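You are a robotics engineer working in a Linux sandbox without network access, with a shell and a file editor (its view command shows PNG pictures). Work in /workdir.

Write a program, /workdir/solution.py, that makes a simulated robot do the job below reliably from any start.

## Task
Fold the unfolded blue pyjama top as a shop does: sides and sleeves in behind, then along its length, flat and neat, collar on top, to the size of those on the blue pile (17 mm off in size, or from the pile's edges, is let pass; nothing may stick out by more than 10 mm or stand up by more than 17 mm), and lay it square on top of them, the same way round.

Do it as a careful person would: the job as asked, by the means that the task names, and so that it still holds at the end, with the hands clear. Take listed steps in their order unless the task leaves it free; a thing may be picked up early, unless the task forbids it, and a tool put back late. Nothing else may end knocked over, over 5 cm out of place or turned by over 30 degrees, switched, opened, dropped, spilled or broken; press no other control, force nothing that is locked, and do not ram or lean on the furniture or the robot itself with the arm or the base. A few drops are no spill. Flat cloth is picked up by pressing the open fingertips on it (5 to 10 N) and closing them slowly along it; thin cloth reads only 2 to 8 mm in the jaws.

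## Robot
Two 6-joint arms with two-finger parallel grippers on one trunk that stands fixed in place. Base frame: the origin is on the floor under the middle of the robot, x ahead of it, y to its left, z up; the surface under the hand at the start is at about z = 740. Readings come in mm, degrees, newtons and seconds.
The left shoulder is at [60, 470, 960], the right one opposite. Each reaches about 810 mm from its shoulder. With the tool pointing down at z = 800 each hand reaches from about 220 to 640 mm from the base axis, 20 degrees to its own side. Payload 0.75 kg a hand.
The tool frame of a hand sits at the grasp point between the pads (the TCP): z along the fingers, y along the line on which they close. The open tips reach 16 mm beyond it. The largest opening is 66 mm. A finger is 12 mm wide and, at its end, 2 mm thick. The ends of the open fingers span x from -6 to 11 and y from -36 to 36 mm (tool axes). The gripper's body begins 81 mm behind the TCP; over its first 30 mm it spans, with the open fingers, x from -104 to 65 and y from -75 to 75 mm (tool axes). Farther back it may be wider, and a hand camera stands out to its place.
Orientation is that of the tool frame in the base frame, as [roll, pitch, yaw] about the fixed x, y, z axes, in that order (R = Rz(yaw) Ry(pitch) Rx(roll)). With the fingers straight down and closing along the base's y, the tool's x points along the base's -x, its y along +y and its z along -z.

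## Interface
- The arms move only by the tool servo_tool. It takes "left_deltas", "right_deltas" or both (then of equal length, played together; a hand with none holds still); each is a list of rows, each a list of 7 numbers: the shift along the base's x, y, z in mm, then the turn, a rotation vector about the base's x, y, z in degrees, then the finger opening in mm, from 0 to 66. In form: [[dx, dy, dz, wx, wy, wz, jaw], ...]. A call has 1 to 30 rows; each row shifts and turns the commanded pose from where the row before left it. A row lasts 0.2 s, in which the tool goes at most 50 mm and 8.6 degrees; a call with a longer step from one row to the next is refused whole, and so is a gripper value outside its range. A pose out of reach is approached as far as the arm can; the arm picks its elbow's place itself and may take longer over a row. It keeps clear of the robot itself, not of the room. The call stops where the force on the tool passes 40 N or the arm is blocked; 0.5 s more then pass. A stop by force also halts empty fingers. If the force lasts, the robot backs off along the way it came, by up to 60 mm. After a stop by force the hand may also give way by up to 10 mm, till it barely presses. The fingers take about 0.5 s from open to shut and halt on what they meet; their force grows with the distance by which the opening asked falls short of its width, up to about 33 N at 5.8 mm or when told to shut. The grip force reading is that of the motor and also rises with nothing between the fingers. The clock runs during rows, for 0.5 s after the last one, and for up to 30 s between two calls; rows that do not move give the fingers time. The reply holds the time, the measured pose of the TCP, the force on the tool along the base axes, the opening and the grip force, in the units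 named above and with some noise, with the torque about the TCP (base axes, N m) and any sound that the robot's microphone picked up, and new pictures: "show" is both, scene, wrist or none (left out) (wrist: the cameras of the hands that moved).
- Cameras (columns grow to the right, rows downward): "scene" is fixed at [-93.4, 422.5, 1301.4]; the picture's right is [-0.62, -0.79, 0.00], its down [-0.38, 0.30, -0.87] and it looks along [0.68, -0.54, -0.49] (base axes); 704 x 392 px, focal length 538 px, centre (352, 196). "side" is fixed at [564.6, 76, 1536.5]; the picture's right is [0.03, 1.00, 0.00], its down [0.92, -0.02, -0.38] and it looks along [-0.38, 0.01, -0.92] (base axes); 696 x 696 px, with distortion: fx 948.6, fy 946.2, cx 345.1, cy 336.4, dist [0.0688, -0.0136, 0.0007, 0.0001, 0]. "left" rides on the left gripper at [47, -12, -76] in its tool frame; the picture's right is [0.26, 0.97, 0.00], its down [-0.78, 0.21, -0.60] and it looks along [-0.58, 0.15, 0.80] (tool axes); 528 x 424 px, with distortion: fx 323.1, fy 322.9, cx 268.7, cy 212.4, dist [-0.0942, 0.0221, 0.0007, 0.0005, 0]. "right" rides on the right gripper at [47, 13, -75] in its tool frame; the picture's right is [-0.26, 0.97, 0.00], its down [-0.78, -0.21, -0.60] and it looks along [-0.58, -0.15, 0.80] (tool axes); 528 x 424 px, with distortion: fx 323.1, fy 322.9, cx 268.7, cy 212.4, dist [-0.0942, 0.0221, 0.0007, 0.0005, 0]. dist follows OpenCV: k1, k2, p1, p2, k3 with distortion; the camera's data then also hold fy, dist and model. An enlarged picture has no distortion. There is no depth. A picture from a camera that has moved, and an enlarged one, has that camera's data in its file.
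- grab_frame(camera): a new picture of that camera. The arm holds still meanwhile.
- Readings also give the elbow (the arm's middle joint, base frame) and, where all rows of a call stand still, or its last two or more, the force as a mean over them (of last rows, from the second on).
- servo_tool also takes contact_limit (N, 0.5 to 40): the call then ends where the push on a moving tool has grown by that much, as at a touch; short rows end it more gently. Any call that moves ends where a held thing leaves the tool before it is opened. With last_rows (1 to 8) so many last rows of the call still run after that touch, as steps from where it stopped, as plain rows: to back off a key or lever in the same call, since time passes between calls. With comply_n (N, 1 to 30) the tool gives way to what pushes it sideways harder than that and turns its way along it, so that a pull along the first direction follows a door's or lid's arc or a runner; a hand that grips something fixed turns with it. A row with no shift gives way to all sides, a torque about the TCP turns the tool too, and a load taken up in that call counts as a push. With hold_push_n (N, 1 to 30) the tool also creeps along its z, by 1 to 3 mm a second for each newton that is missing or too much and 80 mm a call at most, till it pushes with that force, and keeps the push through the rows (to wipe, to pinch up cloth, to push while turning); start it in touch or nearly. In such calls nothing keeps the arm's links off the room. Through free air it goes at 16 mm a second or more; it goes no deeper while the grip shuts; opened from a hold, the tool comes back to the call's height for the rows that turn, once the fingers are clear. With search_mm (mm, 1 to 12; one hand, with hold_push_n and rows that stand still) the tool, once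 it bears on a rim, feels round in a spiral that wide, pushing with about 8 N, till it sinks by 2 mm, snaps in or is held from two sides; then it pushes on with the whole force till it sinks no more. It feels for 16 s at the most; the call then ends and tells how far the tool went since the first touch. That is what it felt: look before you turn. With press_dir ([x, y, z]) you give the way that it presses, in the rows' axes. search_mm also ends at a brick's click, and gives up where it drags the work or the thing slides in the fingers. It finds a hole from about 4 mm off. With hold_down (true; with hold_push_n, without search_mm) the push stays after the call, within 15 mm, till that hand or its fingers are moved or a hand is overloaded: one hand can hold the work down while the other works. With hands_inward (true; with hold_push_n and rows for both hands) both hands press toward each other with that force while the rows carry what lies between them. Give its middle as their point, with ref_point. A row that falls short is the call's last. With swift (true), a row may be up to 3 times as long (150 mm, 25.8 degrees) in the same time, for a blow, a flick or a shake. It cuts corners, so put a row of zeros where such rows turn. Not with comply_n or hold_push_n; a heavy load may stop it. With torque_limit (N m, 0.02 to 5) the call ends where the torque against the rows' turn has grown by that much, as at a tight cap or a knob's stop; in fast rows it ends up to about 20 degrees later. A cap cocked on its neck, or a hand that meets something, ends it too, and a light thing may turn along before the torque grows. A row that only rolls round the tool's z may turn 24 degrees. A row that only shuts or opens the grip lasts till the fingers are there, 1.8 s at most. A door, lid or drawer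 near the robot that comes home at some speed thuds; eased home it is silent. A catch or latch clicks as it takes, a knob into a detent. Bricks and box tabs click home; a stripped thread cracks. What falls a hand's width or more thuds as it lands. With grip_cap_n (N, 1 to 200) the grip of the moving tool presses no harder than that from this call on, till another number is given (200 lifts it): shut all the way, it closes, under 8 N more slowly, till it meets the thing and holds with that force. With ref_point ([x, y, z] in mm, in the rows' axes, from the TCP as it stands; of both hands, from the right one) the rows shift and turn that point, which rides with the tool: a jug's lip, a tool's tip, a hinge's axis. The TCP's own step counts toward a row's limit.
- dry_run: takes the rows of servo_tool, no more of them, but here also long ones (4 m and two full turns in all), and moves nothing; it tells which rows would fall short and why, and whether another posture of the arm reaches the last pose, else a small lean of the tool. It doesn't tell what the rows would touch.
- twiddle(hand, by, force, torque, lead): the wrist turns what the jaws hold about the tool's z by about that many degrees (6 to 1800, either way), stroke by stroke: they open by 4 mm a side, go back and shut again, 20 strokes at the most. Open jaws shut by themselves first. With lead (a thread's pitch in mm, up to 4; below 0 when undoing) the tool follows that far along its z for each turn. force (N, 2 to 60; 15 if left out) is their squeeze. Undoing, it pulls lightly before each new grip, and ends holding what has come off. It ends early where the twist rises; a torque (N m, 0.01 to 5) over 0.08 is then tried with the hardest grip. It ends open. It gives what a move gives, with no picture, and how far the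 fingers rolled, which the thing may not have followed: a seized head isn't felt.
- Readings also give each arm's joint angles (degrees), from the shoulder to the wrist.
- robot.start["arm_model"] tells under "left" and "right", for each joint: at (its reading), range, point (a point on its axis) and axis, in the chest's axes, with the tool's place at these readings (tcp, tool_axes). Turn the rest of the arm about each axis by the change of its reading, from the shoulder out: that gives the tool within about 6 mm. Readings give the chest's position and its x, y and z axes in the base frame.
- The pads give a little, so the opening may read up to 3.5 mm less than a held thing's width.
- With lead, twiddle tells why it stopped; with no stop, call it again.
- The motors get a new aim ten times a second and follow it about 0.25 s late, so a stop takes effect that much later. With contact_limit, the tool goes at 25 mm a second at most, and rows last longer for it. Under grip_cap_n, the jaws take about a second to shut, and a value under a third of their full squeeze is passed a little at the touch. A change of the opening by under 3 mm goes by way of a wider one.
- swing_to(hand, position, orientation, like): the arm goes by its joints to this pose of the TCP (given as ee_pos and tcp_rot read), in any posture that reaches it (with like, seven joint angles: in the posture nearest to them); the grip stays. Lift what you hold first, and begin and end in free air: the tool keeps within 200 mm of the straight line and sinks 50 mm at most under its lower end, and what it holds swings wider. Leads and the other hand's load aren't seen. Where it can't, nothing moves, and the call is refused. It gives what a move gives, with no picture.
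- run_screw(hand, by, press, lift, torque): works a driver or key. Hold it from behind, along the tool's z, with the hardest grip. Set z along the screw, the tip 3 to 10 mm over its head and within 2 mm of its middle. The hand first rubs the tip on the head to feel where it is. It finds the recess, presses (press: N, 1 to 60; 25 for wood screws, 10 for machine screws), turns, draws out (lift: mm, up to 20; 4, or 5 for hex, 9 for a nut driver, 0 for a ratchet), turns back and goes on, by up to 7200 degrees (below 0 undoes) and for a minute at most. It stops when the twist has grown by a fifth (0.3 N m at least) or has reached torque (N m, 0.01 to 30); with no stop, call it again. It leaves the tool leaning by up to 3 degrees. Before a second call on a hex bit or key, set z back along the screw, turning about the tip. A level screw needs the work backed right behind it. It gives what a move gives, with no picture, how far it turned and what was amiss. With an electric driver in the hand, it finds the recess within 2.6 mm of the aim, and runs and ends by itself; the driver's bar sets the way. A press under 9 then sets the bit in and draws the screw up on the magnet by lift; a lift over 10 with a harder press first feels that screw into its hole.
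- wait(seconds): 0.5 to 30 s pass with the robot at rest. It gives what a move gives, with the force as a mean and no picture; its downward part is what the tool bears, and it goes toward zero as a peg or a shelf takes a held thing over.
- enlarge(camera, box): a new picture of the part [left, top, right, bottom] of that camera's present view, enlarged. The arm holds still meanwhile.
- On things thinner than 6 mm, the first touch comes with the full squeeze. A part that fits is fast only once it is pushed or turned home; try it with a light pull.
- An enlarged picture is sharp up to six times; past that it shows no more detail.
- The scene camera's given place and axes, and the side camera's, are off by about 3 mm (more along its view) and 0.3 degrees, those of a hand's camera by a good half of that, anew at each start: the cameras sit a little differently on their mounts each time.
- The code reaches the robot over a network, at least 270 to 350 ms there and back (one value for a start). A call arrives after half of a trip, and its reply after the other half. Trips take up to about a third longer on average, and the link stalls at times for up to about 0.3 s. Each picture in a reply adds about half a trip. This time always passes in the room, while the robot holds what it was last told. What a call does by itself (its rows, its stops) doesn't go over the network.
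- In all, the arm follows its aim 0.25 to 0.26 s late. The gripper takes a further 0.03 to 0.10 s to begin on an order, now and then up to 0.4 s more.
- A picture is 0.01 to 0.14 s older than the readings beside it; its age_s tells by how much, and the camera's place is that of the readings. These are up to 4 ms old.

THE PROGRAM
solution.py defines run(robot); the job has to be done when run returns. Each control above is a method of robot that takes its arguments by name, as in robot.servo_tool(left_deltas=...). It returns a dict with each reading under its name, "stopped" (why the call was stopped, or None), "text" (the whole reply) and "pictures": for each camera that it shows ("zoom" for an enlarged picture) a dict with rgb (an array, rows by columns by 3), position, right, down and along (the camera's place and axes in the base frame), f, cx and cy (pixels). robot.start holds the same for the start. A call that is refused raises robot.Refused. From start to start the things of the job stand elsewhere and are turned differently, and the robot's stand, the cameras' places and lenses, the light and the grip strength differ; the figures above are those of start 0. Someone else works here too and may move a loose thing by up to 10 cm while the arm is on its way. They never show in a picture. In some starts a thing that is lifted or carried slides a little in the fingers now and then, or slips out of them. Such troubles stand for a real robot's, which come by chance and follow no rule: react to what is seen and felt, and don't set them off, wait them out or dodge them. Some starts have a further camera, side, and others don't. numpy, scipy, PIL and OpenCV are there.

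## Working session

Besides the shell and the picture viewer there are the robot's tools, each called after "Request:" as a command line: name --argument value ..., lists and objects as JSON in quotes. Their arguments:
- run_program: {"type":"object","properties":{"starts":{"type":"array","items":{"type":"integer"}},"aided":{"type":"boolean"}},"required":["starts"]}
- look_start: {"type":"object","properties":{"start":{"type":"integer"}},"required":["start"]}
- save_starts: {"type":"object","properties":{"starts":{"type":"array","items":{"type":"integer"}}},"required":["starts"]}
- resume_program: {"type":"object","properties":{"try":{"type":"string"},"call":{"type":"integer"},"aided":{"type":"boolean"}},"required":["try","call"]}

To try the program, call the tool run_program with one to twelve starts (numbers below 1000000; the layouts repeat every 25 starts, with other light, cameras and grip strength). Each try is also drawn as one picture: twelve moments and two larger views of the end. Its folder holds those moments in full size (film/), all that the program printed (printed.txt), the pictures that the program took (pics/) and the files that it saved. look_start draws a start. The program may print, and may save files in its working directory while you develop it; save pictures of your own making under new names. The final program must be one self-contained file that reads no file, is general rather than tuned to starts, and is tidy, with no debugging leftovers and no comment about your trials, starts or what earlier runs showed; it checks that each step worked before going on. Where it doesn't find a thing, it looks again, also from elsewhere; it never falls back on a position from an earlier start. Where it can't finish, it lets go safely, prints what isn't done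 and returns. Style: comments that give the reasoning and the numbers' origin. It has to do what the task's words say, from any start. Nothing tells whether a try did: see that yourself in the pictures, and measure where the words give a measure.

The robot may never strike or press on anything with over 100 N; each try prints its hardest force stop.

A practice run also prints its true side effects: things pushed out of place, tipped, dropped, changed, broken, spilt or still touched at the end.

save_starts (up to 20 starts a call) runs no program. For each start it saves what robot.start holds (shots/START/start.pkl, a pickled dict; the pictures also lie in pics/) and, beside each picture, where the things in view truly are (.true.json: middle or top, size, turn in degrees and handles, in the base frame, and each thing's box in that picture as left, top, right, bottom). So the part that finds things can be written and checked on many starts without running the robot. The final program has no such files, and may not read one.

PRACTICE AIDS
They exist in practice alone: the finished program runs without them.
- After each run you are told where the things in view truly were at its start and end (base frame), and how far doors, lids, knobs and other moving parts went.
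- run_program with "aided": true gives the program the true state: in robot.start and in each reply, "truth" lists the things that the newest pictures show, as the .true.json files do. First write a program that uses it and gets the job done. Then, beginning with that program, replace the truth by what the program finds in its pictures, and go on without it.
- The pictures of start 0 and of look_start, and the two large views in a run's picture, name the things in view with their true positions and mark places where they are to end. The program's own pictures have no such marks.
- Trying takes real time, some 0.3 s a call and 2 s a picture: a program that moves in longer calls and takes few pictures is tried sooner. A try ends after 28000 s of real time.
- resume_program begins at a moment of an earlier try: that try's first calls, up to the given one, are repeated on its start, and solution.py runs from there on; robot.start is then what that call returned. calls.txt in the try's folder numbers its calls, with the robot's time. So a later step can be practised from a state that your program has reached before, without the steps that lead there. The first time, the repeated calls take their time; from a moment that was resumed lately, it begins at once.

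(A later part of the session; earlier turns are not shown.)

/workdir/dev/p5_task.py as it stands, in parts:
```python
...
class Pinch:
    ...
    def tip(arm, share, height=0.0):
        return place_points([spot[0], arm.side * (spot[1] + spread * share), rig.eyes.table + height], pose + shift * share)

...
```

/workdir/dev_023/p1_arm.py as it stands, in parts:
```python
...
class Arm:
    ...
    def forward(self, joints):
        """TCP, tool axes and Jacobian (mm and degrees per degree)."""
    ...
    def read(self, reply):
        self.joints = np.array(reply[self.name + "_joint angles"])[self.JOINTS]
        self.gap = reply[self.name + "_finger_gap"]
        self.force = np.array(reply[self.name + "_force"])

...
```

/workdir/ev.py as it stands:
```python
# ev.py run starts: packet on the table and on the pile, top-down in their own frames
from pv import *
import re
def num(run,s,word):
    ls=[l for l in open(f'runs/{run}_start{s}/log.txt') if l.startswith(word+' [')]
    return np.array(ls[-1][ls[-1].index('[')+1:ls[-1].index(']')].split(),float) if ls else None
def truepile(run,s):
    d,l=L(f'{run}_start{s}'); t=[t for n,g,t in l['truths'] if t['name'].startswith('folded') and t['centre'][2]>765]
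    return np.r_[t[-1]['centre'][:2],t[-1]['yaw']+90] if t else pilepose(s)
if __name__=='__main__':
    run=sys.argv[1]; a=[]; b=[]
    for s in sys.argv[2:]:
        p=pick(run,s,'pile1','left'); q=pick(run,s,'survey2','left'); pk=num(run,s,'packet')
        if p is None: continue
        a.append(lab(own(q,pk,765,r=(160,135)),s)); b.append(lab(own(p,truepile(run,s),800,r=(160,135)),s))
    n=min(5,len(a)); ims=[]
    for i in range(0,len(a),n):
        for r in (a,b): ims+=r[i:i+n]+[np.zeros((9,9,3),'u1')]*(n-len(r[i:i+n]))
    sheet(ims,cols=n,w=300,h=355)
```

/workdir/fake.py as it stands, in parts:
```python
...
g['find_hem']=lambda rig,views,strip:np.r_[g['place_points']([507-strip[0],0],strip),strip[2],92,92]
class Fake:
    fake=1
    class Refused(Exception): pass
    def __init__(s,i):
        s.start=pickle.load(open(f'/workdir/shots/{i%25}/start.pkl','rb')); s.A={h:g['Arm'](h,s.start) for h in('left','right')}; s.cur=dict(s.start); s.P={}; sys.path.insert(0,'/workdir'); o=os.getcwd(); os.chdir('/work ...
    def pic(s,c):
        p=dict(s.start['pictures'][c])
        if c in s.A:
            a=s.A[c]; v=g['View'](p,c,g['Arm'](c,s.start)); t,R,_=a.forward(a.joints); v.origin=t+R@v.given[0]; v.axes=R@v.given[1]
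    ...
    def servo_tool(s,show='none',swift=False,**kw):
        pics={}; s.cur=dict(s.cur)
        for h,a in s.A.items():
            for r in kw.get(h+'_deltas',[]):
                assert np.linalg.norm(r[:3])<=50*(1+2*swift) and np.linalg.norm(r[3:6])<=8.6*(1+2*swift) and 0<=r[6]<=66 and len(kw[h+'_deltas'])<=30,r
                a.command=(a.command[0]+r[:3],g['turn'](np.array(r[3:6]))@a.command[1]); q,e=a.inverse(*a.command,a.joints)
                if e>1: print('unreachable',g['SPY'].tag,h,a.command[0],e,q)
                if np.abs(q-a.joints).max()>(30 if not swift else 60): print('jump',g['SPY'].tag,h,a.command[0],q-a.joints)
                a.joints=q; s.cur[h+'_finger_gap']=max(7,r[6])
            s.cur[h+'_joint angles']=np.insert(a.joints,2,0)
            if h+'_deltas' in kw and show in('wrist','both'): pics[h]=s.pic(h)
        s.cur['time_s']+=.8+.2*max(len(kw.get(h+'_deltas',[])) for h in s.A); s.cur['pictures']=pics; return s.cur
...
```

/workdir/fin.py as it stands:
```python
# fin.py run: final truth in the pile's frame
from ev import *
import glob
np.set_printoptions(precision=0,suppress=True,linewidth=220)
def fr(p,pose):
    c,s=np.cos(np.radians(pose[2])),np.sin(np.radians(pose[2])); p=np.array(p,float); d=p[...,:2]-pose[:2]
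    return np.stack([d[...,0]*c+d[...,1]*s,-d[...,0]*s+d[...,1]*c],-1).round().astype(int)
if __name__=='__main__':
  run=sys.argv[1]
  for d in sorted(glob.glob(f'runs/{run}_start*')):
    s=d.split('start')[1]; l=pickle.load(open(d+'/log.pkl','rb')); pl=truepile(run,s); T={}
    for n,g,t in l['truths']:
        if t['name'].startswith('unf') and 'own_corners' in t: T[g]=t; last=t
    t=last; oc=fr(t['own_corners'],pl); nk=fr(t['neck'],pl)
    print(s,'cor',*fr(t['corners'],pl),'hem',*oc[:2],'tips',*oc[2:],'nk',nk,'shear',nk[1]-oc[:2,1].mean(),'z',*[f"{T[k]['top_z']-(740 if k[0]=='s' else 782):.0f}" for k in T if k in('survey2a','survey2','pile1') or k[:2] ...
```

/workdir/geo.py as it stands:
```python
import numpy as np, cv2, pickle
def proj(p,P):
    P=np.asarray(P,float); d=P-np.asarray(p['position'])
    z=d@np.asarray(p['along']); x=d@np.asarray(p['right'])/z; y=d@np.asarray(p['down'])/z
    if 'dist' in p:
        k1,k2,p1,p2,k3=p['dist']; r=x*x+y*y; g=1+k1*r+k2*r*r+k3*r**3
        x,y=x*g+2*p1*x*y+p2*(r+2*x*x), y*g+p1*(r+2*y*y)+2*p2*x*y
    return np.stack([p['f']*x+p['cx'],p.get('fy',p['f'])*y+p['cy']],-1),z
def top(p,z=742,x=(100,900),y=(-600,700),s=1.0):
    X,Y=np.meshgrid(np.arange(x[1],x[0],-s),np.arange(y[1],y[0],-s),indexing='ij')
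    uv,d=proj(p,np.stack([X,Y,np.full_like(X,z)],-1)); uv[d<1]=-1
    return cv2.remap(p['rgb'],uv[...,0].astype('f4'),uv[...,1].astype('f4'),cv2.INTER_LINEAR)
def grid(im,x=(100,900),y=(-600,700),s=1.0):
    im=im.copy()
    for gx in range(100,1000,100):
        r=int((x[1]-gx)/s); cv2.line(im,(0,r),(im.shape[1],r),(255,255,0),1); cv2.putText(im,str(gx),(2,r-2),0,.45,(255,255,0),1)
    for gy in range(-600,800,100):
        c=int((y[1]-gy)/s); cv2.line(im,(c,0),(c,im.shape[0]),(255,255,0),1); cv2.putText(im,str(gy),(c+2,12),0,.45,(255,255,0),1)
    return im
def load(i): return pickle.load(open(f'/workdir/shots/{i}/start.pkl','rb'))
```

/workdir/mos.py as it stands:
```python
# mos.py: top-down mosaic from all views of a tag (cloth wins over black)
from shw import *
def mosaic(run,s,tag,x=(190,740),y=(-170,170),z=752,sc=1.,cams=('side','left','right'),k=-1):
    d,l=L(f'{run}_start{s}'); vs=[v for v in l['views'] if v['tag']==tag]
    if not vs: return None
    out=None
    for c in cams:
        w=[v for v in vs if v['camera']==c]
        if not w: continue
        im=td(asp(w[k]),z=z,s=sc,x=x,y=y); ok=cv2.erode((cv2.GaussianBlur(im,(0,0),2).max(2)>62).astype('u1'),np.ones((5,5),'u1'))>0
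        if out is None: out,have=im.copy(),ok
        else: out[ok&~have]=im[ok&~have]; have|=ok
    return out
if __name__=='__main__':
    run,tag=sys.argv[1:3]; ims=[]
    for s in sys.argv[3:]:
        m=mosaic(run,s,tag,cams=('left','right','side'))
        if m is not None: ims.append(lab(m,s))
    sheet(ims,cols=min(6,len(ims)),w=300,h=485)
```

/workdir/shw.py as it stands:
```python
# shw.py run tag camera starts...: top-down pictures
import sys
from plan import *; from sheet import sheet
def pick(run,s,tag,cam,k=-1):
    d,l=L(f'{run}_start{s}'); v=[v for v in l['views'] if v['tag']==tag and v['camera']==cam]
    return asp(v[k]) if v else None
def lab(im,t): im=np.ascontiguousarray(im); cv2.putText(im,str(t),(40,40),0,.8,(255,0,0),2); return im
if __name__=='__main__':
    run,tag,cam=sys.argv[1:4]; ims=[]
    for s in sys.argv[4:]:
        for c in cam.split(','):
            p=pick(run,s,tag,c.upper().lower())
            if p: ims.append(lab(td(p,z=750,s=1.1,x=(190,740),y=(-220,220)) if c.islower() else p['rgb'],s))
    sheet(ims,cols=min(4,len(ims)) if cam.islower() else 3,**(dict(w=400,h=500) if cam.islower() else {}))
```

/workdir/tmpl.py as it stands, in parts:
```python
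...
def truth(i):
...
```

View /workdir/pics/a1.png

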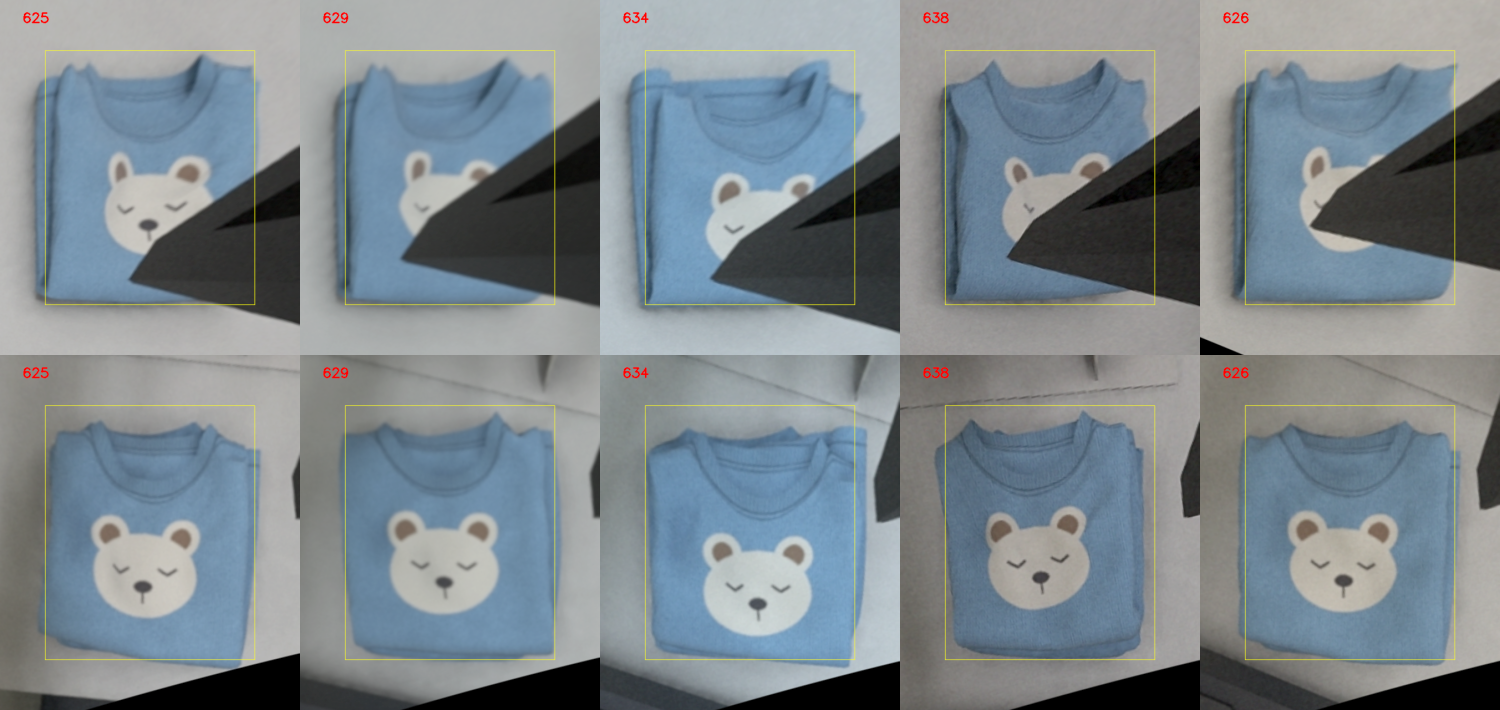

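View /workdir/pics/a2.png

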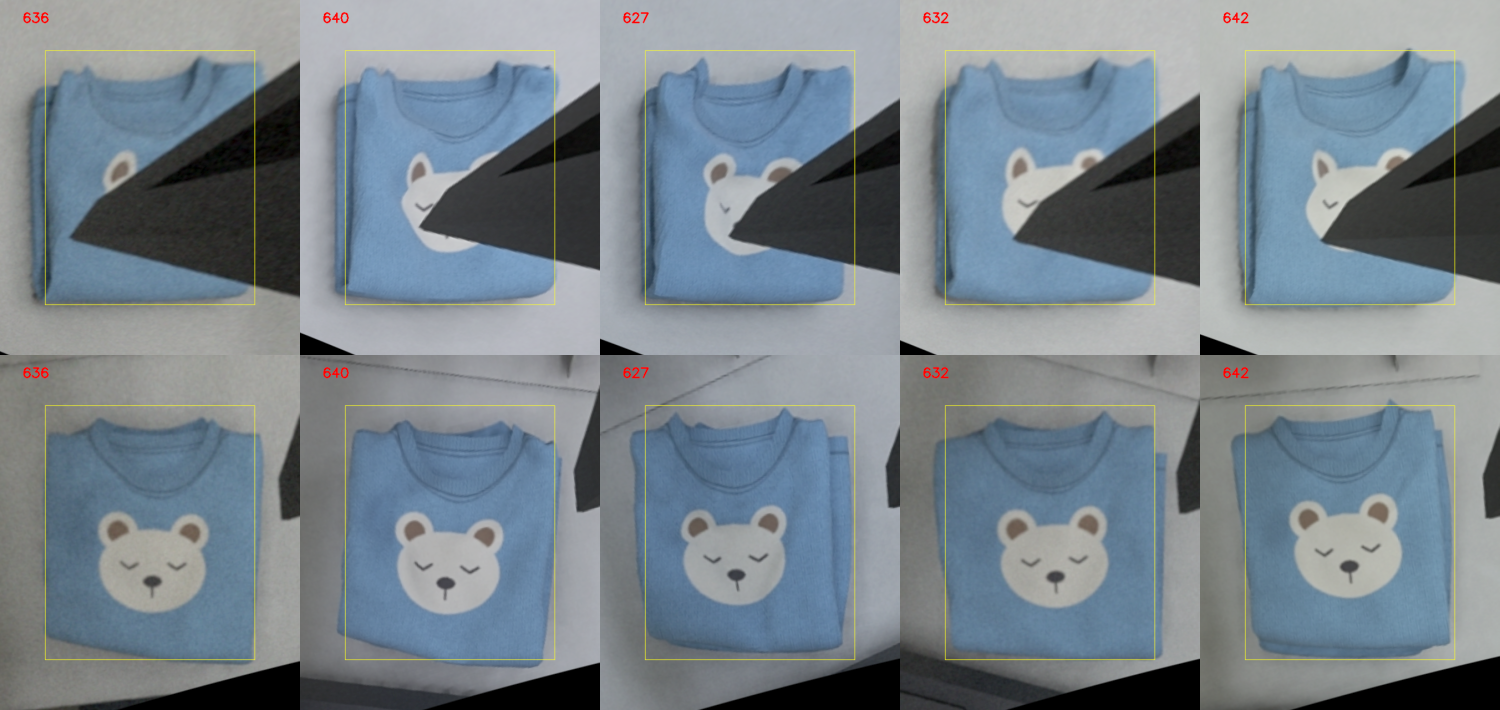

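```bash
cd /workdir && for s in 637 638; do grep -v '^   truth' runs/024_start$s/log.txt | sed -n '/^squared/,/^strip/p' | sed -E 's/F=\[[^]]*\]//g; s/ rt[0-9]+//' | cut -c1-200; done; python3 mos.py 024 survey1 637 638 632 642 627 634
```

```text
squared [710.1 -24.5   0.2  -0.1   0.1] [710.  -25.    0.   -0.1   0.1]
#17 40.5s hover hover | l [369.9 231.4 825.9] e=[-2.3  2.1 -3.7]  gap=39.7 | r [ 375.1 -279.9  829.9] e=[1.1 0.8 0.3]  gap=40.0
#18 42.0s hover hover | l [372.  228.6 779.8] e=[-0.1 -0.8  0.2]  gap=39.7 | r [ 374.  -281.6  779.1] e=[ 0.1 -0.9 -0.6]  gap=40.0
#19 44.0s close_on down | l [371.5 229.  745.8] e=[-0.3  0.5  0.1]  gap=39.7 | r [ 373.6 -282.8  743.8] e=[-3.3 -1.  -1.9]  gap=40.0
#20 46.9s close_on press | l [373.  228.4 740.3] e=[ 1.2 -0.1 -5.4]  gap=39.7 | r [ 378.1 -280.9  740.8] e=[ 1.1  0.9 -4.8]  gap=40.0
#21 48.6s close_on close | l [374.3 211.  739.9] e=[  1.3 -17.4  -0.4]  gap=2.6 | r [ 379.2 -263.2  740.5] e=[ 1.2 17.7 -0.3]  gap=0.6
#22 50.1s grip letgo | r [ 377.5 -280.7  758.3] e=[0.6 1.1 8.6]  gap=40.3
#23 51.6s grip letgo | r [ 376.8 -281.4  803.9] e=[-0.1  0.4  9.3]  gap=40.3
#24 54.8s fold_side over | l [378.3 -49.4 802.2] e=[0.2 1.1 8.6]  gap=2.6
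#25 56.7s fold_side over | l [348.3 -79.  756.5] e=[ 1.1 -1.2 -1.2]  gap=2.6
#26 58.2s fold_side open | l [346.7 -90.3 755.7] e=[-0.6 -0.5 -1.9]  gap=29.4
#27 61.3s fold_side open | l [329.4 217.2 899. ] e=[-0.6 -2.8 -1. ]  gap=65.6
#28 63.6s survey survey1 | l [ 328.8  190.1 1017.7] e=[-1.2  0.1 -2.3]  gap=65.6 | r [ 328.  -191.  1019.2] e=[-2.  -1.  -0.8]  gap=65.9
outermost [(-328.0, 246.0), (-364.0, 90.0)]
#30 67.1s hover hover | r [ 383.7 -261.8  827.7] e=[ 0.8  0.9 -2. ]  gap=40.0
#31 68.5s hover hover | r [ 381.8 -263.1  780.9] e=[-1.1 -0.4  1.2]  gap=40.0
#32 70.4s close_on down | r [ 383.4 -262.4  744.8] e=[ 0.6  0.3 -0.9]  gap=40.0
#33 73.3s close_on press | r [ 382.7 -262.6  740.8] e=[-0.2  0.  -4.9]  gap=40.3
#34 75.0s close_on close | r [ 380.8 -246.6  740.6] e=[-1.9 16.  -0.2]  gap=3.2
#35 77.5s fold_side over | r [384.9 -11.8 797.6] e=[-1.7  0.3  7.7]  gap=3.2
#36 79.4s fold_side over | r [359.7  12.7 759.2] e=[1.7 0.4 1.5]  gap=3.2
#37 80.9s fold_side open | r [358.1  24.1 757.6] e=[ 0.1 -0.1 -0. ]  gap=30.4
#38 83.6s fold_side open | r [ 333.2 -218.   902.3] e=[3.2 2.  2.3]  gap=65.9
#39 85.3s survey survey1 | l [ 329.2  188.7 1021.3] e=[-0.8 -1.3  1.3]  gap=65.6 | r [ 329.1 -188.5 1019.7] e=[-0.9  1.5 -0.3]  gap=65.9
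outermost [(-350.0, 98.0)]
folded? [712.2 -26.8   1.   80.2  81.6  91.7  82.2  83.2  89.1] 0.9 0.01
strip [712.2 -26.8   1.   80.2  81.6  91.7  82.2  83.2  89.1]
squared [710.5 -29.4   0.1  -0.2   0.2] [710.  -28.1   0.   -0.2   0.2]
#17 40.1s hover hover | l [372.3 224.7 829.2] e=[-0.7 -0.1 -0.2]  gap=39.9 | r [ 376.1 -284.9  831.8] e=[2.1 0.3 2.4]  gap=39.9
#18 41.5s hover hover | l [372.3 225.8 780.2] e=[-0.6  1.   0.7]  gap=39.9 | r [ 374.9 -285.   780.1] e=[0.8 0.2 0.7]  gap=39.9
#19 43.5s close_on down | l [372.7 225.4 743.8] e=[-1.3  1.2 -1.7]  gap=39.9 | r [ 374.  -286.3  745.1] e=[-0.8 -0.5 -0.4]  gap=39.9
#20 46.3s close_on press | l [376.8 223.1 743.7] e=[ 2.8 -1.1 -1.7]  gap=39.6 | r [ 374.5 -285.7  739.3] e=[-0.3 -0.  -6.1]  gap=39.9
#21 48.0s close_on close | l [379.9 205.1 743.9] e=[  3.  -18.    0.1]  gap=1.7 | r [ 373.6 -270.   739.4] e=[-0.8 15.8  0.1]  gap=2.6
#22 51.2s fold_side over | r [375.3  -6.  803.8] e=[-3.1 -0.7 10.4]  gap=2.6
#23 53.0s fold_side over | r [347.6  22.3 755.1] e=[ 0.2  0.6 -2.3]  gap=2.6
#24 54.4s fold_side open | r [346.4  34.2 757.5] e=[-1.   0.5  0.1]  gap=30.4
#25 57.1s fold_side open | r [ 330.3 -217.4  898.9] e=[ 0.3  2.6 -1.1]  gap=66.0
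#26 58.6s fold_side over | l [377.4 184.7 779.7] e=[ -1.1 239.8 -13.7]  gap=0.0 STOP stopped in row 4 (left hand): the held thing left the tool; the commanded pose i
#27 60.0s fold_side open | l [374.9 177.9 778.8] e=[-2.6  5.2 -0.9]  gap=30.0
#28 62.4s fold_side open | l [328.1 225.8 898.9] e=[-1.9  5.8 -1.1]  gap=66.0
#29 64.1s survey survey1 | l [ 331.1  193.1 1022. ] e=[1.1 3.1 2. ]  gap=66.0 | r [ 331.5 -187.5 1013.2] e=[ 1.5  2.5 -6.8]  gap=66.0
outermost [(-322.0, 86.0), (-328.0, 246.0)]
#31 67.3s hover hover | l [381.1 207.7 828.1] e=[-0.9  0.8 -1.4]  gap=39.9
#32 68.7s hover hover | l [381.8 207.9 779.8] e=[-0.2  1.1  0.3]  gap=39.9
#33 70.5s close_on down | l [381.6 207.1 745.2] e=[-0.3  0.3 -0.2]  gap=39.9
#34 73.4s close_on press | l [382.5 206.4 743.8] e=[ 0.5 -0.4 -1.7]  gap=39.9
#35 75.0s close_on close | l [382.8 189.7 743.9] e=[  0.4 -16.7   0.2]  gap=3.3
#36 77.5s fold_side over | l [383.6 -40.5 794.4] e=[-3.5  3.2  4.8]  gap=3.3
#37 79.4s fold_side over | l [359.9 -70.3 761.1] e=[ 1.2 -2.   3.6]  gap=3.3
#38 80.8s fold_side open | l [358.9 -79.6 757.6] e=[0.2 0.6 0.1]  gap=30.4
#39 83.6s fold_side open | l [332.2 218.1 901.4] e=[ 2.2 -1.9  1.4]  gap=66.0
#40 85.2s survey survey1 | l [ 329.6  189.4 1022.7] e=[-0.4 -0.6  2.7]  gap=66.0 | r [ 330.6 -188.2 1018. ] e=[ 0.6  1.8 -2. ]  gap=66.0
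outermost [(-364.0, 94.0)]
folded? [711.1 -37.9  -2.3  83.   82.2  83.1  73.9  83.9  90. ] 0.94 0.02
strip [711.1 -37.9  -2.3  83.   82.2  83.1  73.9  83.9  90. ]
```

View /workdir/pics/a.png

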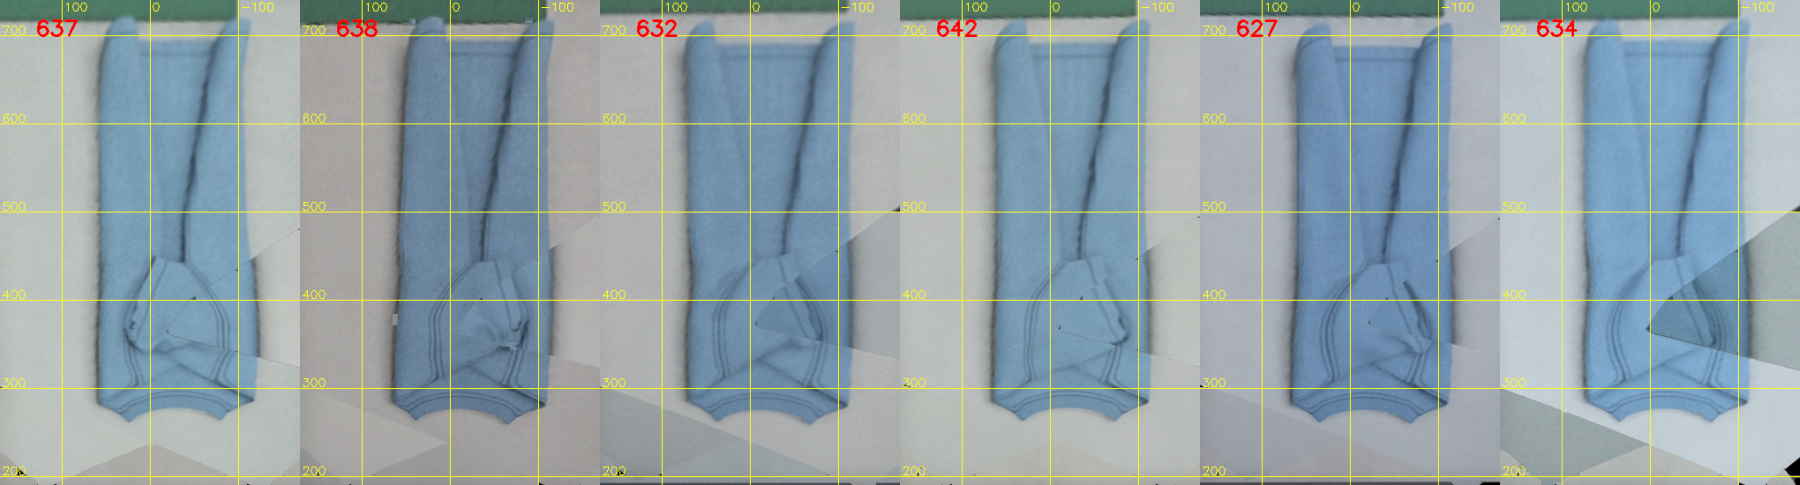

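```bash
cd /workdir && cat > t_bite.py <<'E'
from fin import *
import sys
rows=[]
for run in sys.argv[1:]:
  for d in sorted(glob.glob(f'runs/{run}_start*')):
    s=d.split('start')[1]; l=pickle.load(open(d+'/log.pkl','rb')); txt=open(d+'/log.txt').read().split('\n')
    sq=num(run,s,'squared')
    i=[k for k,x in enumerate(txt) if ' close_on close ' in x][0]; n=int(txt[i].split()[0][1:])
    t=[t for m,g,t in l['truths'] if m<n and t['name'].startswith('unf') and 'own_corners' in t][-1]; oc=np.array(t['own_corners'])
    P=re.findall(r'\| (\w) \[(.*?)\] e=\[(.*?)\] F=\[(.*?)\] gap=([0-9.]+)',txt[i-1]); C=re.findall(r'\| (\w) \[(.*?)\] e=\[(.*?)\] F=\[(.*?)\] gap=([0-9.]+)',txt[i])
    for p,c in zip(P,C):
        a=p[0]; sd=1 if a=='l' else -1; tip=oc[3 if a=='l' else 2]
        pp=np.array(p[1].split(),float); cc=np.array(c[1].split(),float)
        rows.append((float(c[4]),run,s,a,round((tip[1]-pp[1])*sd+21,1),round((tip[1]-cc[1])*sd,1),round(pp[0]-tip[0],1),round(cc[0]-tip[0],1),pp[2],cc[2],float(p[3].split()[2]),float(c[3].split()[2])))
rows.sort()
print('gap run s arm bite0 bite1 du0 du1 z0 z1 F0 F1')
for r in rows[:14]: print(*r)
A=np.array([r[4:] for r in rows]); g_=np.array([r[0] for r in rows])
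np.set_printoptions(precision=2)
print(A.mean(0),A.std(0)); print([round(np.corrcoef(A[:,k],g_)[0,1],2) for k in range(A.shape[1])])
E
python3 t_bite.py 022 023 024; for s in 637 638; do grep -A3 -m1 'survey survey1' runs/024_start$s/log.txt | grep -m1 truth; grep -B3 -m1 'close_on down' runs/024_start$s/log.txt | grep truth; grep '^   truth' runs/024_start$s/log.txt | sed -n 4,9p; done
```

```text
gap run s arm bite0 bite1 du0 du1 z0 z1 F0 F1
nan nan
   truth [[713, 130, 742], [713, -196, 742], [367, -284, 743], [369, 220, 742]] neck [279.0, -31.0, 742.0] top 747.0 open 1.0
   truth [[713, 133, 742], [711, -199, 742], [367, -284, 742], [369, 220, 742]] neck [279.0, -31.0, 742.0] top 747.0 open 1.0
   truth [[713, 133, 742], [712, -199, 742], [367, -284, 741], [369, 220, 742]] neck [279.0, -31.0, 742.0] top 747.0 open 1.0
   truth [[713, 133, 742], [712, -199, 742], [374, -272, 741], [370, 219, 741]] neck [280.0, -32.0, 742.0] top 752.0 open 1.0
   truth [[712, 134, 742], [711, -199, 742], [376, -273, 740], [372, 207, 740]] neck [285.0, -34.0, 742.0] top 753.0 open 1.0
   truth [[712, 134, 742], [711, -199, 742], [373, -274, 741], [372, 206, 740]] neck [284.0, -33.0, 742.0] top 755.0 open 1.0
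   truth [[712, 136, 742], [714, -191, 742], [370, -282, 743], [369, 222, 742]] neck [281.0, -30.0, 742.0] top 747.0 open 1.0
   truth [[714, 137, 742], [712, -196, 742], [369, -282, 742], [369, 222, 742]] neck [281.0, -30.0, 742.0] top 747.0 open 1.0
   truth [[714, 137, 742], [712, -196, 742], [369, -282, 742], [370, 222, 741]] neck [281.0, -30.0, 742.0] top 747.0 open 1.0
   truth [[714, 137, 742], [712, -196, 742], [370, -282, 741], [373, 220, 741]] neck [281.0, -30.0, 742.0] top 747.0 open 1.0
   truth [[711, 135, 742], [712, -197, 742], [369, -271, 741], [378, 209, 740]] neck [287.0, -30.0, 742.0] top 751.0 open 1.0
   truth [[711, 135, 742], [714, -129, 746], [371, -7, 806], [378, 208, 740]] neck [286.0, -29.0, 742.0] top 814.0 open 0.81/workdir/t_bite.py:20: RuntimeWarning: Mean of empty slice.
  print(A.mean(0),A.std(0)); print([round(np.corrcoef(A[:,k],g_)[0,1],2) for k in range(A.shape[1])])
numpy/_core/_methods.py:144: RuntimeWarning: invalid value encountered in scalar divide
  ret = ret.dtype.type(ret / rcount)
numpy/_core/_methods.py:222: RuntimeWarning: Degrees of freedom <= 0 for slice
  ret = _var(a, axis=axis, dtype=dtype, out=out, ddof=ddof,
numpy/_core/_methods.py:180: RuntimeWarning: invalid value encountered in divide
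  arrmean = um.true_divide(arrmean, div, out=arrmean,
numpy/_core/_methods.py:214: RuntimeWarning: invalid value encountered in scalar divide
  ret = ret.dtype.type(ret / rcount)
Traceback (most recent call last):
  File "/workdir/t_bite.py", line 20, in <module>
    print(A.mean(0),A.std(0)); print([round(np.corrcoef(A[:,k],g_)[0,1],2) for k in range(A.shape[1])])
                                                                                          ~~~~~~~^^^
IndexError: tuple index out of range
```

```bash
cd /workdir && sed -i "s|txt=open(d+'/log.txt').read().split('\\\\n')|txt=[x for x in open(d+'/log.txt').read().split('\\\\n') if x[:1]=='#']|" t_bite.py && python3 t_bite.py 022 023 024
```

```text
gap run s arm bite0 bite1 du0 du1 z0 z1 F0 F1
0.6 024 637 r 12.1 8.8 4.1 5.2 740.8 740.5 7.7 7.1
1.7 022 575 r 20.3 15.0 13.5 13.2 742.5 742.6 9.1 8.1
1.7 024 638 l 17.9 14.9 3.8 6.9 743.7 743.9 7.0 8.3
1.8 024 631 l 20.5 15.2 9.5 10.1 738.4 738.1 9.6 8.2
1.8 024 642 l 9.8 5.4 7.2 9.2 740.3 740.7 8.2 8.3
1.8 024 642 r 23.6 20.4 14.3 16.2 740.3 740.7 8.1 8.5
2.0 022 577 r 17.6 12.4 15.6 14.4 739.7 740.1 9.0 7.6
2.0 022 580 l 20.9 16.1 20.3 19.2 741.4 741.8 10.1 6.9
2.0 023 609 l -0.4 -3.6 -0.1 1.9 740.9 740.2 6.1 7.5
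2.0 023 615 l 17.6 13.1 9.4 11.0 741.1 741.1 6.7 7.1
2.0 024 629 r 15.5 9.8 -2.7 -2.6 739.7 740.4 9.0 5.0
2.1 022 599 l 13.9 11.0 8.8 10.0 741.8 741.8 5.9 7.1
2.1 024 634 l 10.4 4.4 5.2 1.8 741.2 741.3 9.2 6.1
2.2 022 589 l 17.6 13.6 4.9 6.7 742.6 742.3 7.3 7.5
[ 15.9   11.14   9.48   9.02 741.03 741.11   8.3    7.55] [3.77 3.77 5.12 5.   1.39 1.35 1.21 1.27]
[np.float64(0.05), np.float64(-0.04), np.float64(0.1), np.float64(-0.02), np.float64(-0.01), np.float64(0.02), np.float64(0.16), np.float64(0.03)]
```

```bash
cd /workdir && cat > t_oth.py <<'E'
import sys,glob,pickle,numpy as np
for run in sys.argv[1:]:
  for d in sorted(glob.glob(f'runs/{run}_start*')):
    try: l=pickle.load(open(d+'/log.pkl','rb'))
    except Exception: continue
    first={}; told=set()
    for n,g,t in l['truths']:
        k=t['name']
        if 'pyjama' in k or 'centre' not in t: continue
        c=np.array(t['centre'])
        if k not in first: first[k]=c
        if np.abs(c-first[k]).max()>1.2 and k not in told: print(d,k,'#',n,g,prev.get(k),first[k],c); told.add(k)
        prev=globals().setdefault('prev',{}); prev[k]=(n,g)
E
python3 t_oth.py 020 021 022 023 024; python3 - <<'E'
import pickle
l=pickle.load(open('/workdir/runs/024_start626/log.pkl','rb'))
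print([t for n,g,t in l['truths'] if 'leaflet' in t['name']][0])
print([(n,g,t['centre'][0]) for n,g,t in l['truths'] if 'leaflet' in t['name']])
E
```

```text
runs/021_start552 pink baby slipper # 61 reach (29, 'slide') [985. 315. 762.] [815. 315. 763.]
runs/021_start566 pink baby slipper # 13 slide (13, 'slide') [815. 365. 763.] [985. 365. 762.]
runs/022_start576 pink baby slipper # 11 reach (11, 'reach') [815. 264. 763.] [985. 265. 762.]
runs/022_start577 pink baby slipper # 13 slide (13, 'slide') [815. 314. 763.] [985. 315. 762.]
runs/022_start578 pink baby slipper # 12 reach (12, 'reach') [865. 264. 763.] [1035.  265.  762.]
runs/022_start579 pink baby slipper # 13 slide (8, 'slide') [815. 314. 763.] [985. 315. 762.]
runs/022_start580 pink baby slipper # 11 reach (11, 'reach') [815. 314. 763.] [985. 315. 762.]
runs/022_start589 pink baby slipper # 13 slide (13, 'slide') [865. 264. 763.] [1035.  265.  762.]
runs/022_start599 pink baby slipper # 11 reach (11, 'reach') [815. 314. 763.] [985. 315. 762.]
runs/023_start601 pink baby slipper # 11 reach (11, 'reach') [815. 265. 763.] [985. 265. 762.]
runs/023_start602 pink baby slipper # 46 reach (14, 'slide') [985. 315. 762.] [815. 314. 763.]
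runs/023_start604 pink baby slipper # 17 hover (14, 'slide') [985. 315. 762.] [815. 314. 763.]
runs/023_start613 pink baby slipper # 11 reach (11, 'reach') [815. 314. 763.] [985. 315. 762.]
runs/023_start615 pink baby slipper # 11 reach (11, 'reach') [815. 314. 763.] [985. 315. 762.]
runs/023_start617 pink baby slipper # 48 slide (48, 'slide') [815. 314. 763.] [985. 315. 762.]
runs/024_start626 pink baby slipper # 11 reach (11, 'reach') [815. 264. 763.] [985. 265. 762.]
runs/024_start626 parcel leaflet # 43 up2 (42, 'sweep') [591. 420. 873.] [595. 420. 873.]
runs/024_start629 pink baby slipper # 11 reach (11, 'reach') [815. 314. 763.] [985. 315. 762.]
runs/024_start631 pink baby slipper # 12 reach (12, 'reach') [865. 265. 763.] [1035.  265.  762.]
runs/024_start634 pink baby slipper # 16 reach (5, 'calibrate') [815. 314. 763.] [985. 315. 762.]
runs/024_start640 pink baby slipper # 11 reach (11, 'reach') [815. 314. 763.] [985. 315. 762.]
runs/024_start642 pink baby slipper # 17 hover (14, 'slide') [985. 315. 762.] [815. 314. 763.]
{'name': 'parcel leaflet', 'centre': [591.0, 420.0, 873.0], 'size': [420.0, 193.0, 265.0], 'yaw': 90.0, 'tilt': 0, 'foot_top_z': [740.0, 1005.0]}
[(2, 'calibrate', 591.0), (3, 'calibrate', 591.0), (4, 'pile0', 591.0), (5, 'reach', 591.0), (6, 'reach', 591.0), (7, 'slide', 591.0), (8, 'slide', 591.0), (9, 'survey0', 591.0), (10, 'survey0', 591.0), (11, 'reach', 591.0), (12, 'reach', 591.0), (13, 'slide', 591.0), (14, 'slide', 591.0), (15, 'survey0', 591.0), (16, 'survey0', 591.0), (17, 'hover', 591.0), (18, 'hover', 591.0), (19, 'down', 591.0), (20, 'press', 591.0), (21, 'close', 591.0), (22, 'over', 591.0), (23, 'over', 591.0), (24, 'open', 591.0), (25, 'open', 591.0), (29, 'open', 591.0), (30, 'survey1', 591.0), (31, 'survey1', 591.0), (39, 'flip',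 591.0), (40, 'lay', 591.0), (41, 'open2', 591.0), (42, 'sweep', 591.0), (43, 'up2', 595.0), (44, 'survey2', 595.0), (45, 'survey2', 595.0), (46, 'survey2', 595.0), (47, 'pile2', 595.0), (48, 'hover', 595.0), (49, 'hover', 595.0), (50, 'down', 595.0), (51, 'press', 595.0), (54, 'bring', 595.0), (55, 'lay3', 595.0), (56, 'lay3', 595.0), (57, 'lay3', 595.0), (58, 'open3', 595.0), (59, 'open3', 595.0), (60, 'pile1', 595.0), (61, 't_0', 595.0), (62, 't_0', 595.0), (63, 't_1', 595.0), (64, 't_1', 595.0), (65, 't_2', 595.0), (66, 't_2', 595.0), (67, 'pile3', 595.0), (68, 's_pile', 595.0)]
```

```bash
cd /workdir && python3 - <<'E'
from tmpl import truth
import collections
c=collections.defaultdict(list)
import json,glob
for i in range(25):
    T={}
    for f in glob.glob(f'shots/{i}/pics/*.true.json'):
        j=json.load(open(f)); 
        for t in (j if isinstance(j,list) else j.get('things',j)):
            T[t['name']]=t
    l=T.get('parcel leaflet'); p=truth(i)[1][0]; sh=truth(i)
    print(i,l and l['centre'][:2],p['centre'][:2],round(p['yaw']+90),sh[2].round(),[ (k,v.get('centre'),v.get('size')) for k,v in T.items() if 'centre' in v and v['centre'][0]<860 and v['centre'][0]>100 and abs(v['centre'][1])<720 and 'pyj' not in k and 'leaflet' not in k] if i<3 else '')
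E
python3 - <<'E'
import pickle,numpy as np
s=pickle.load(open('/workdir/shots/1/start.pkl','rb')); print(np.array(s['arm_model']['left']['point']).round(),s['arm_model']['left']['tcp'])
E
```

```text
0 None [361.0, 475.0] 6 [666.  74.] []
1 None [328.0, 397.0] 23 [662. -21.] []
2 [591.0, 470.0] [332.0, 406.0] -25 [667.   1.] []
3 None [356.0, 378.0] 8 [ 698. -103.] 
4 None [335.0, 398.0] 13 [640.  -2.] 
5 [591.0, 470.0] [323.0, 401.0] 20 [646.  16.] 
6 None [356.0, 394.0] -6 [662. -44.] 
7 None [326.0, 400.0] 15 [646.  22.] 
8 None [386.0, 369.0] -7 [660. -30.] 
9 None [333.0, 405.0] 19 [650.  14.] 
10 None [343.0, 382.0] 1 [638. -58.] 
11 None [358.0, 376.0] -6 [688. -50.] 
12 None [327.0, 446.0] -15 [640.  -3.] 
13 None [342.0, 403.0] -5 [660.   4.] 
14 None [348.0, 359.0] 4 [705. -96.] 
15 None [330.0, 440.0] 7 [658.  14.] 
16 [591.0, 520.0] [329.0, 463.0] -18 [660.  56.] 
17 None [336.0, 408.0] -4 [652.  16.] 
18 None [344.0, 369.0] 2 [663. -18.] 
19 None [394.0, 370.0] -5 [670. -28.] 
20 None [326.0, 378.0] -3 [646.  24.] 
21 None [326.0, 403.0] 9 [646.  18.] 
22 None [337.0, 385.0] 6 [644. -28.] 
23 None [355.0, 349.0] 3 [675. -30.] 
24 [591.0, 470.0] [337.0, 388.0] -3 [632.  27.] 
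[[ 60. 470. -48.]
 [ 60. 470.   0.]
 [ 60. 470.   0.]
 [132. 344. 269.]
 [230. 171. 296.]
 [278.  85. 309.]
 [278.  86. 205.]] [276.9, 87.5, 109.7]
```

```bash
cd /workdir && python3 - <<'E'
import glob,pickle,json
M={}
for d in glob.glob('runs/0[12]*_start*'):
    s=int(d.split('start')[1])%25
    if s in M: continue
    try: l=pickle.load(open(d+'/log.pkl','rb'))
    except Exception: continue
    L=[t for n,g,t in l['truths'] if 'leaflet' in t['name']]
    if L: M[s]=L[0]['centre'][:2]
    if s==1 and L:
        seen={}
        for n,g,t in l['truths']:
            if 'centre' in t and t['name'] not in seen and 100<t['centre'][0]<900 and abs(t['centre'][1])<750: seen[t['name']]=1; print(t['name'],t['centre'],t.get('size'),t.get('yaw'))
print(sorted(M.items())); json.dump(M,open('leaflets.json','w'))
E
```

```text
unfolded blue pyjama top [436.0, -68.0, 742.0] None None
folded blue pyjama top [328.0, 397.0, 771.0] [189.0, 229.0, 21.0] -67.0
parcel leaflet [591.0, 420.0, 873.0] [420.0, 193.0, 265.0] 90.0
small brown box back top flap [822.0, 92.0, 754.0] None None
pink baby slipper [815.0, 265.0, 763.0] [55.0, 133.0, 45.0] -86.0
small brown box right top flap [826.0, 120.0, 747.0] None None
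small brown box left top flap [826.0, -80.0, 751.0] None None
small brown box front top flap [822.0, -52.0, 745.0] None None
label feeder [859.0, -255.0, 777.0] [120.0, 118.0, 75.0] 90.0
address label [885.0, -255.0, 815.0] [76.0, 114.0, 0.0] 90.0
[(0, [641.0, 520.0]), (1, [591.0, 420.0]), (2, [591.0, 470.0]), (3, [641.0, 420.0]), (4, [591.0, 470.0]), (5, [591.0, 470.0]), (6, [641.0, 420.0]), (7, [591.0, 470.0]), (8, [641.0, 420.0]), (9, [591.0, 470.0]), (10, [591.0, 470.0]), (11, [641.0, 420.0]), (12, [591.0, 470.0]), (13, [591.0, 470.0]), (14, [641.0, 420.0]), (15, [591.0, 470.0]), (16, [592.0, 520.0]), (17, [591.0, 470.0]), (18, [591.0, 470.0]), (19, [641.0, 420.0]), (20, [591.0, 470.0]), (23, [641.0, 420.0]), (24, [591.0, 470.0])]
```

```bash
cd /workdir && python3 - <<'E'
s=open('fake.py').read()
if 'CLEAR' not in s:
    s=s.replace("class Fake:",'''import json
LEAF=json.load(open('/workdir/leaflets.json')).get(str(int(sys.argv[1])%25),[591,420]) if len(sys.argv)<3 else [591,420]
CLEAR={}
BOX=np.array([(x,y,z) for x in np.linspace(-104,65,8) for y in np.linspace(-75,75,7) for z in (-81,-111,-130) if x in(-104,65) or abs(y)==75]+[(0,y,z) for y in(-36,36) for z in(16,-20,-50)])
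def leaf_dist(P):
    dx=np.abs(P[:,0]-LEAF[0]); a=np.array([0,1005.]); b=np.array([96.5,740.]); Q=np.c_[dx,P[:,2]]
    t=np.clip((Q-a)@(b-a)/((b-a)@(b-a)),0,1); d=np.linalg.norm(Q-a-t[:,None]*(b-a),axis=1); d[(dx<96.5*(1005-P[:,2])/265)]=0
    return np.hypot(d,np.maximum(np.abs(P[:,1]-LEAF[1])-210,0))
def clearance(a):
    t,R,_=a.forward(a.joints); w=t-200*R[:,2]
    rot,shift=np.eye(3),np.zeros(3); pts=[]
    for axis,point,step in zip(a.axis,a.point,g['turn'](a.axis*(a.joints-a.at)[:,None])):
        pts.append(rot@point+shift); shift=shift+rot@(point-step@point); rot=rot@step
    links=np.vstack([np.linspace(pts[k],pts[k+1],6) for k in(2,3,4)]+[np.linspace(pts[5],t-110*R[:,2],3)])
    d=min(leaf_dist(t+BOX@R.T).min(),leaf_dist(links).min()-45); k=g['SPY'].tag
    CLEAR[k]=min(CLEAR.get(k,999),d)
class Fake:''',1)
    s=s.replace("a.joints=q; s.cur","a.joints=q; clearance(a); s.cur")
    s+="\nprint(sys.argv[1],LEAF,{k:round(v) for k,v in CLEAR.items() if v<60})\n"
    open('fake.py','w').write(s)
E
for s in 626 631 636 633 629 625 635 645 649 648; do python3 fake.py $s | grep -v 'Not done' | cut -c1-200 | head -8; done
```

```text
626 [591.0, 420.0] {'calibrate': 40, 'pile0': 21, 'reach': 0, 'slide': 0, 'survey0': 0, 'hover': 54, 'down': 44, 'press': 44, 'close': 44, 'over': 54, 'flip': 38, 'lay': 32, 'open2': 22, 'sweep': 17, 
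631 [641.0, 420.0] {'reach': 6, 'slide': 6, 'survey0': 9, 'sweep': 47, 'up2': 52}
636 [641.0, 420.0] {'reach': 7, 'slide': 0, 'survey0': 0, 'open2': 53, 'sweep': 30, 'up2': 34}
633 [641.0, 420.0] {'reach': 0, 'slide': 0, 'survey0': 2, 'sweep': 48, 'up2': 49, 'lay3': 47, 'open3': 47, 't_2': 49}
629 [591.0, 470.0] {'pile0': 47, 'reach': 22, 'slide': 22, 'survey0': 40, 'down': 49, 'press': 49, 'close': 49, 'over': 60, 'open2': 58, 'sweep': 58, 'up2': 47, 'bring': 57}
625 [641.0, 520.0] {}
635 [591.0, 470.0] {'pile0': 45, 'reach': 48, 'slide': 54, 'survey0': 40, 'hover': 54, 'down': 43, 'press': 43, 'close': 43, 'over': 54, 'up2': 54}
645 [591.0, 470.0] {'pile0': 47, 'reach': 18, 'slide': 22, 'survey0': 36, 'down': 49, 'press': 49, 'close': 49, 'sweep': 53, 'up2': 56}
649 [591.0, 470.0] {'pile0': 47, 'reach': 2, 'slide': 2, 'survey0': 29, 'down': 50, 'press': 50, 'close': 50, 'open2': 59, 'sweep': 47, 'up2': 50}
648 [641.0, 420.0] {'reach': 0, 'slide': 0, 'survey0': 0, 'sweep': 48, 'up2': 49}
```

```bash
cd /workdir && python3 - <<'E'
s=open('fake.py').read()
a=s.index('BOX='); b=s.index('\n',a)
s=s[:a]+"BOX=np.array([(x,y,z) for z in (-81,-105,-130) for x,y in [(x,y) for x in(-104,-75,-50) for y in(-28,0,28)]+[(x,y) for x in(-22,22) for y in(-75,-50,50,75)]+[(65,-25),(65,25)]]+[(0,y,z) for y in(-36,36) for z in(16,-20,-50)])"+s[b:]
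s=s.replace("CLEAR[k]=min(CLEAR.get(k,999),d)","""P=t+BOX@R.T; j=leaf_dist(P).argmin()
    if d<CLEAR.get(k,(999,))[0]: CLEAR[k]=(round(d),a.name[0],tuple(t.round().astype(int).tolist()),tuple(BOX[j].tolist()) if leaf_dist(P).min()<=d else 'link')""")
s=s.replace("{k:round(v) for k,v in CLEAR.items() if v<60}","*[f'\\n   {k} {v}' for k,v in CLEAR.items() if v[0]<35]")
open('fake.py','w').write(s)
E
for s in 626 631 636 633 629 649 648; do python3 fake.py $s | grep -v 'Not done' | cut -c1-200 | head -12; done
```

```text
626 [591.0, 420.0] 
   reach (7, 'l', (557, 101, 762), (-22, 75, -105)) 
   slide (1, 'l', (567, 100, 762), (-22, 75, -130)) 
   survey0 (1, 'l', (600, 102, 845), (-22, 75, -130)) 
   up2 (29, 'l', (496, 81, 901), (-104, 28, -81))
631 [641.0, 420.0] 
   reach (25, 'l', (566, 94, 766), (-22, 75, -81)) 
   slide (16, 'l', (614, 86, 766), (-22, 75, -130)) 
   survey0 (27, 'l', (582, 98, 849), (-22, 75, -81))
636 [641.0, 420.0] 
   reach (20, 'l', (594, 89, 764), (-22, 75, -105)) 
   slide (1, 'l', (628, 101, 764), (-22, 75, -130)) 
   survey0 (8, 'l', (599, 110, 845), (-22, 75, -81))
633 [641.0, 420.0] 
   reach (6, 'l', (609, 103, 766), (-22, 75, -105)) 
   slide (5, 'l', (617, 100, 766), (-22, 75, -130)) 
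   survey0 (15, 'l', (602, 103, 850), (-22, 75, -81))
629 [591.0, 470.0] 
   reach (27, 'l', (576, 128, 765), (-22, 75, -130)) 
   slide (27, 'l', (576, 128, 765), (-22, 75, -130))
649 [591.0, 470.0] 
   reach (5, 'l', (565, 153, 765), (-22, 75, -130)) 
   slide (5, 'l', (565, 153, 765), (-22, 75, -130)) 
   survey0 (33, 'l', (593, 125, 848), (-22, 75, -130))
648 [641.0, 420.0] 
   reach (16, 'l', (576, 101, 764), (-22, 75, -81)) 
   slide (4, 'l', (615, 98, 764), (-22, 75, -130)) 
   survey0 (14, 'l', (593, 109, 848), (-22, 75, -81))
```

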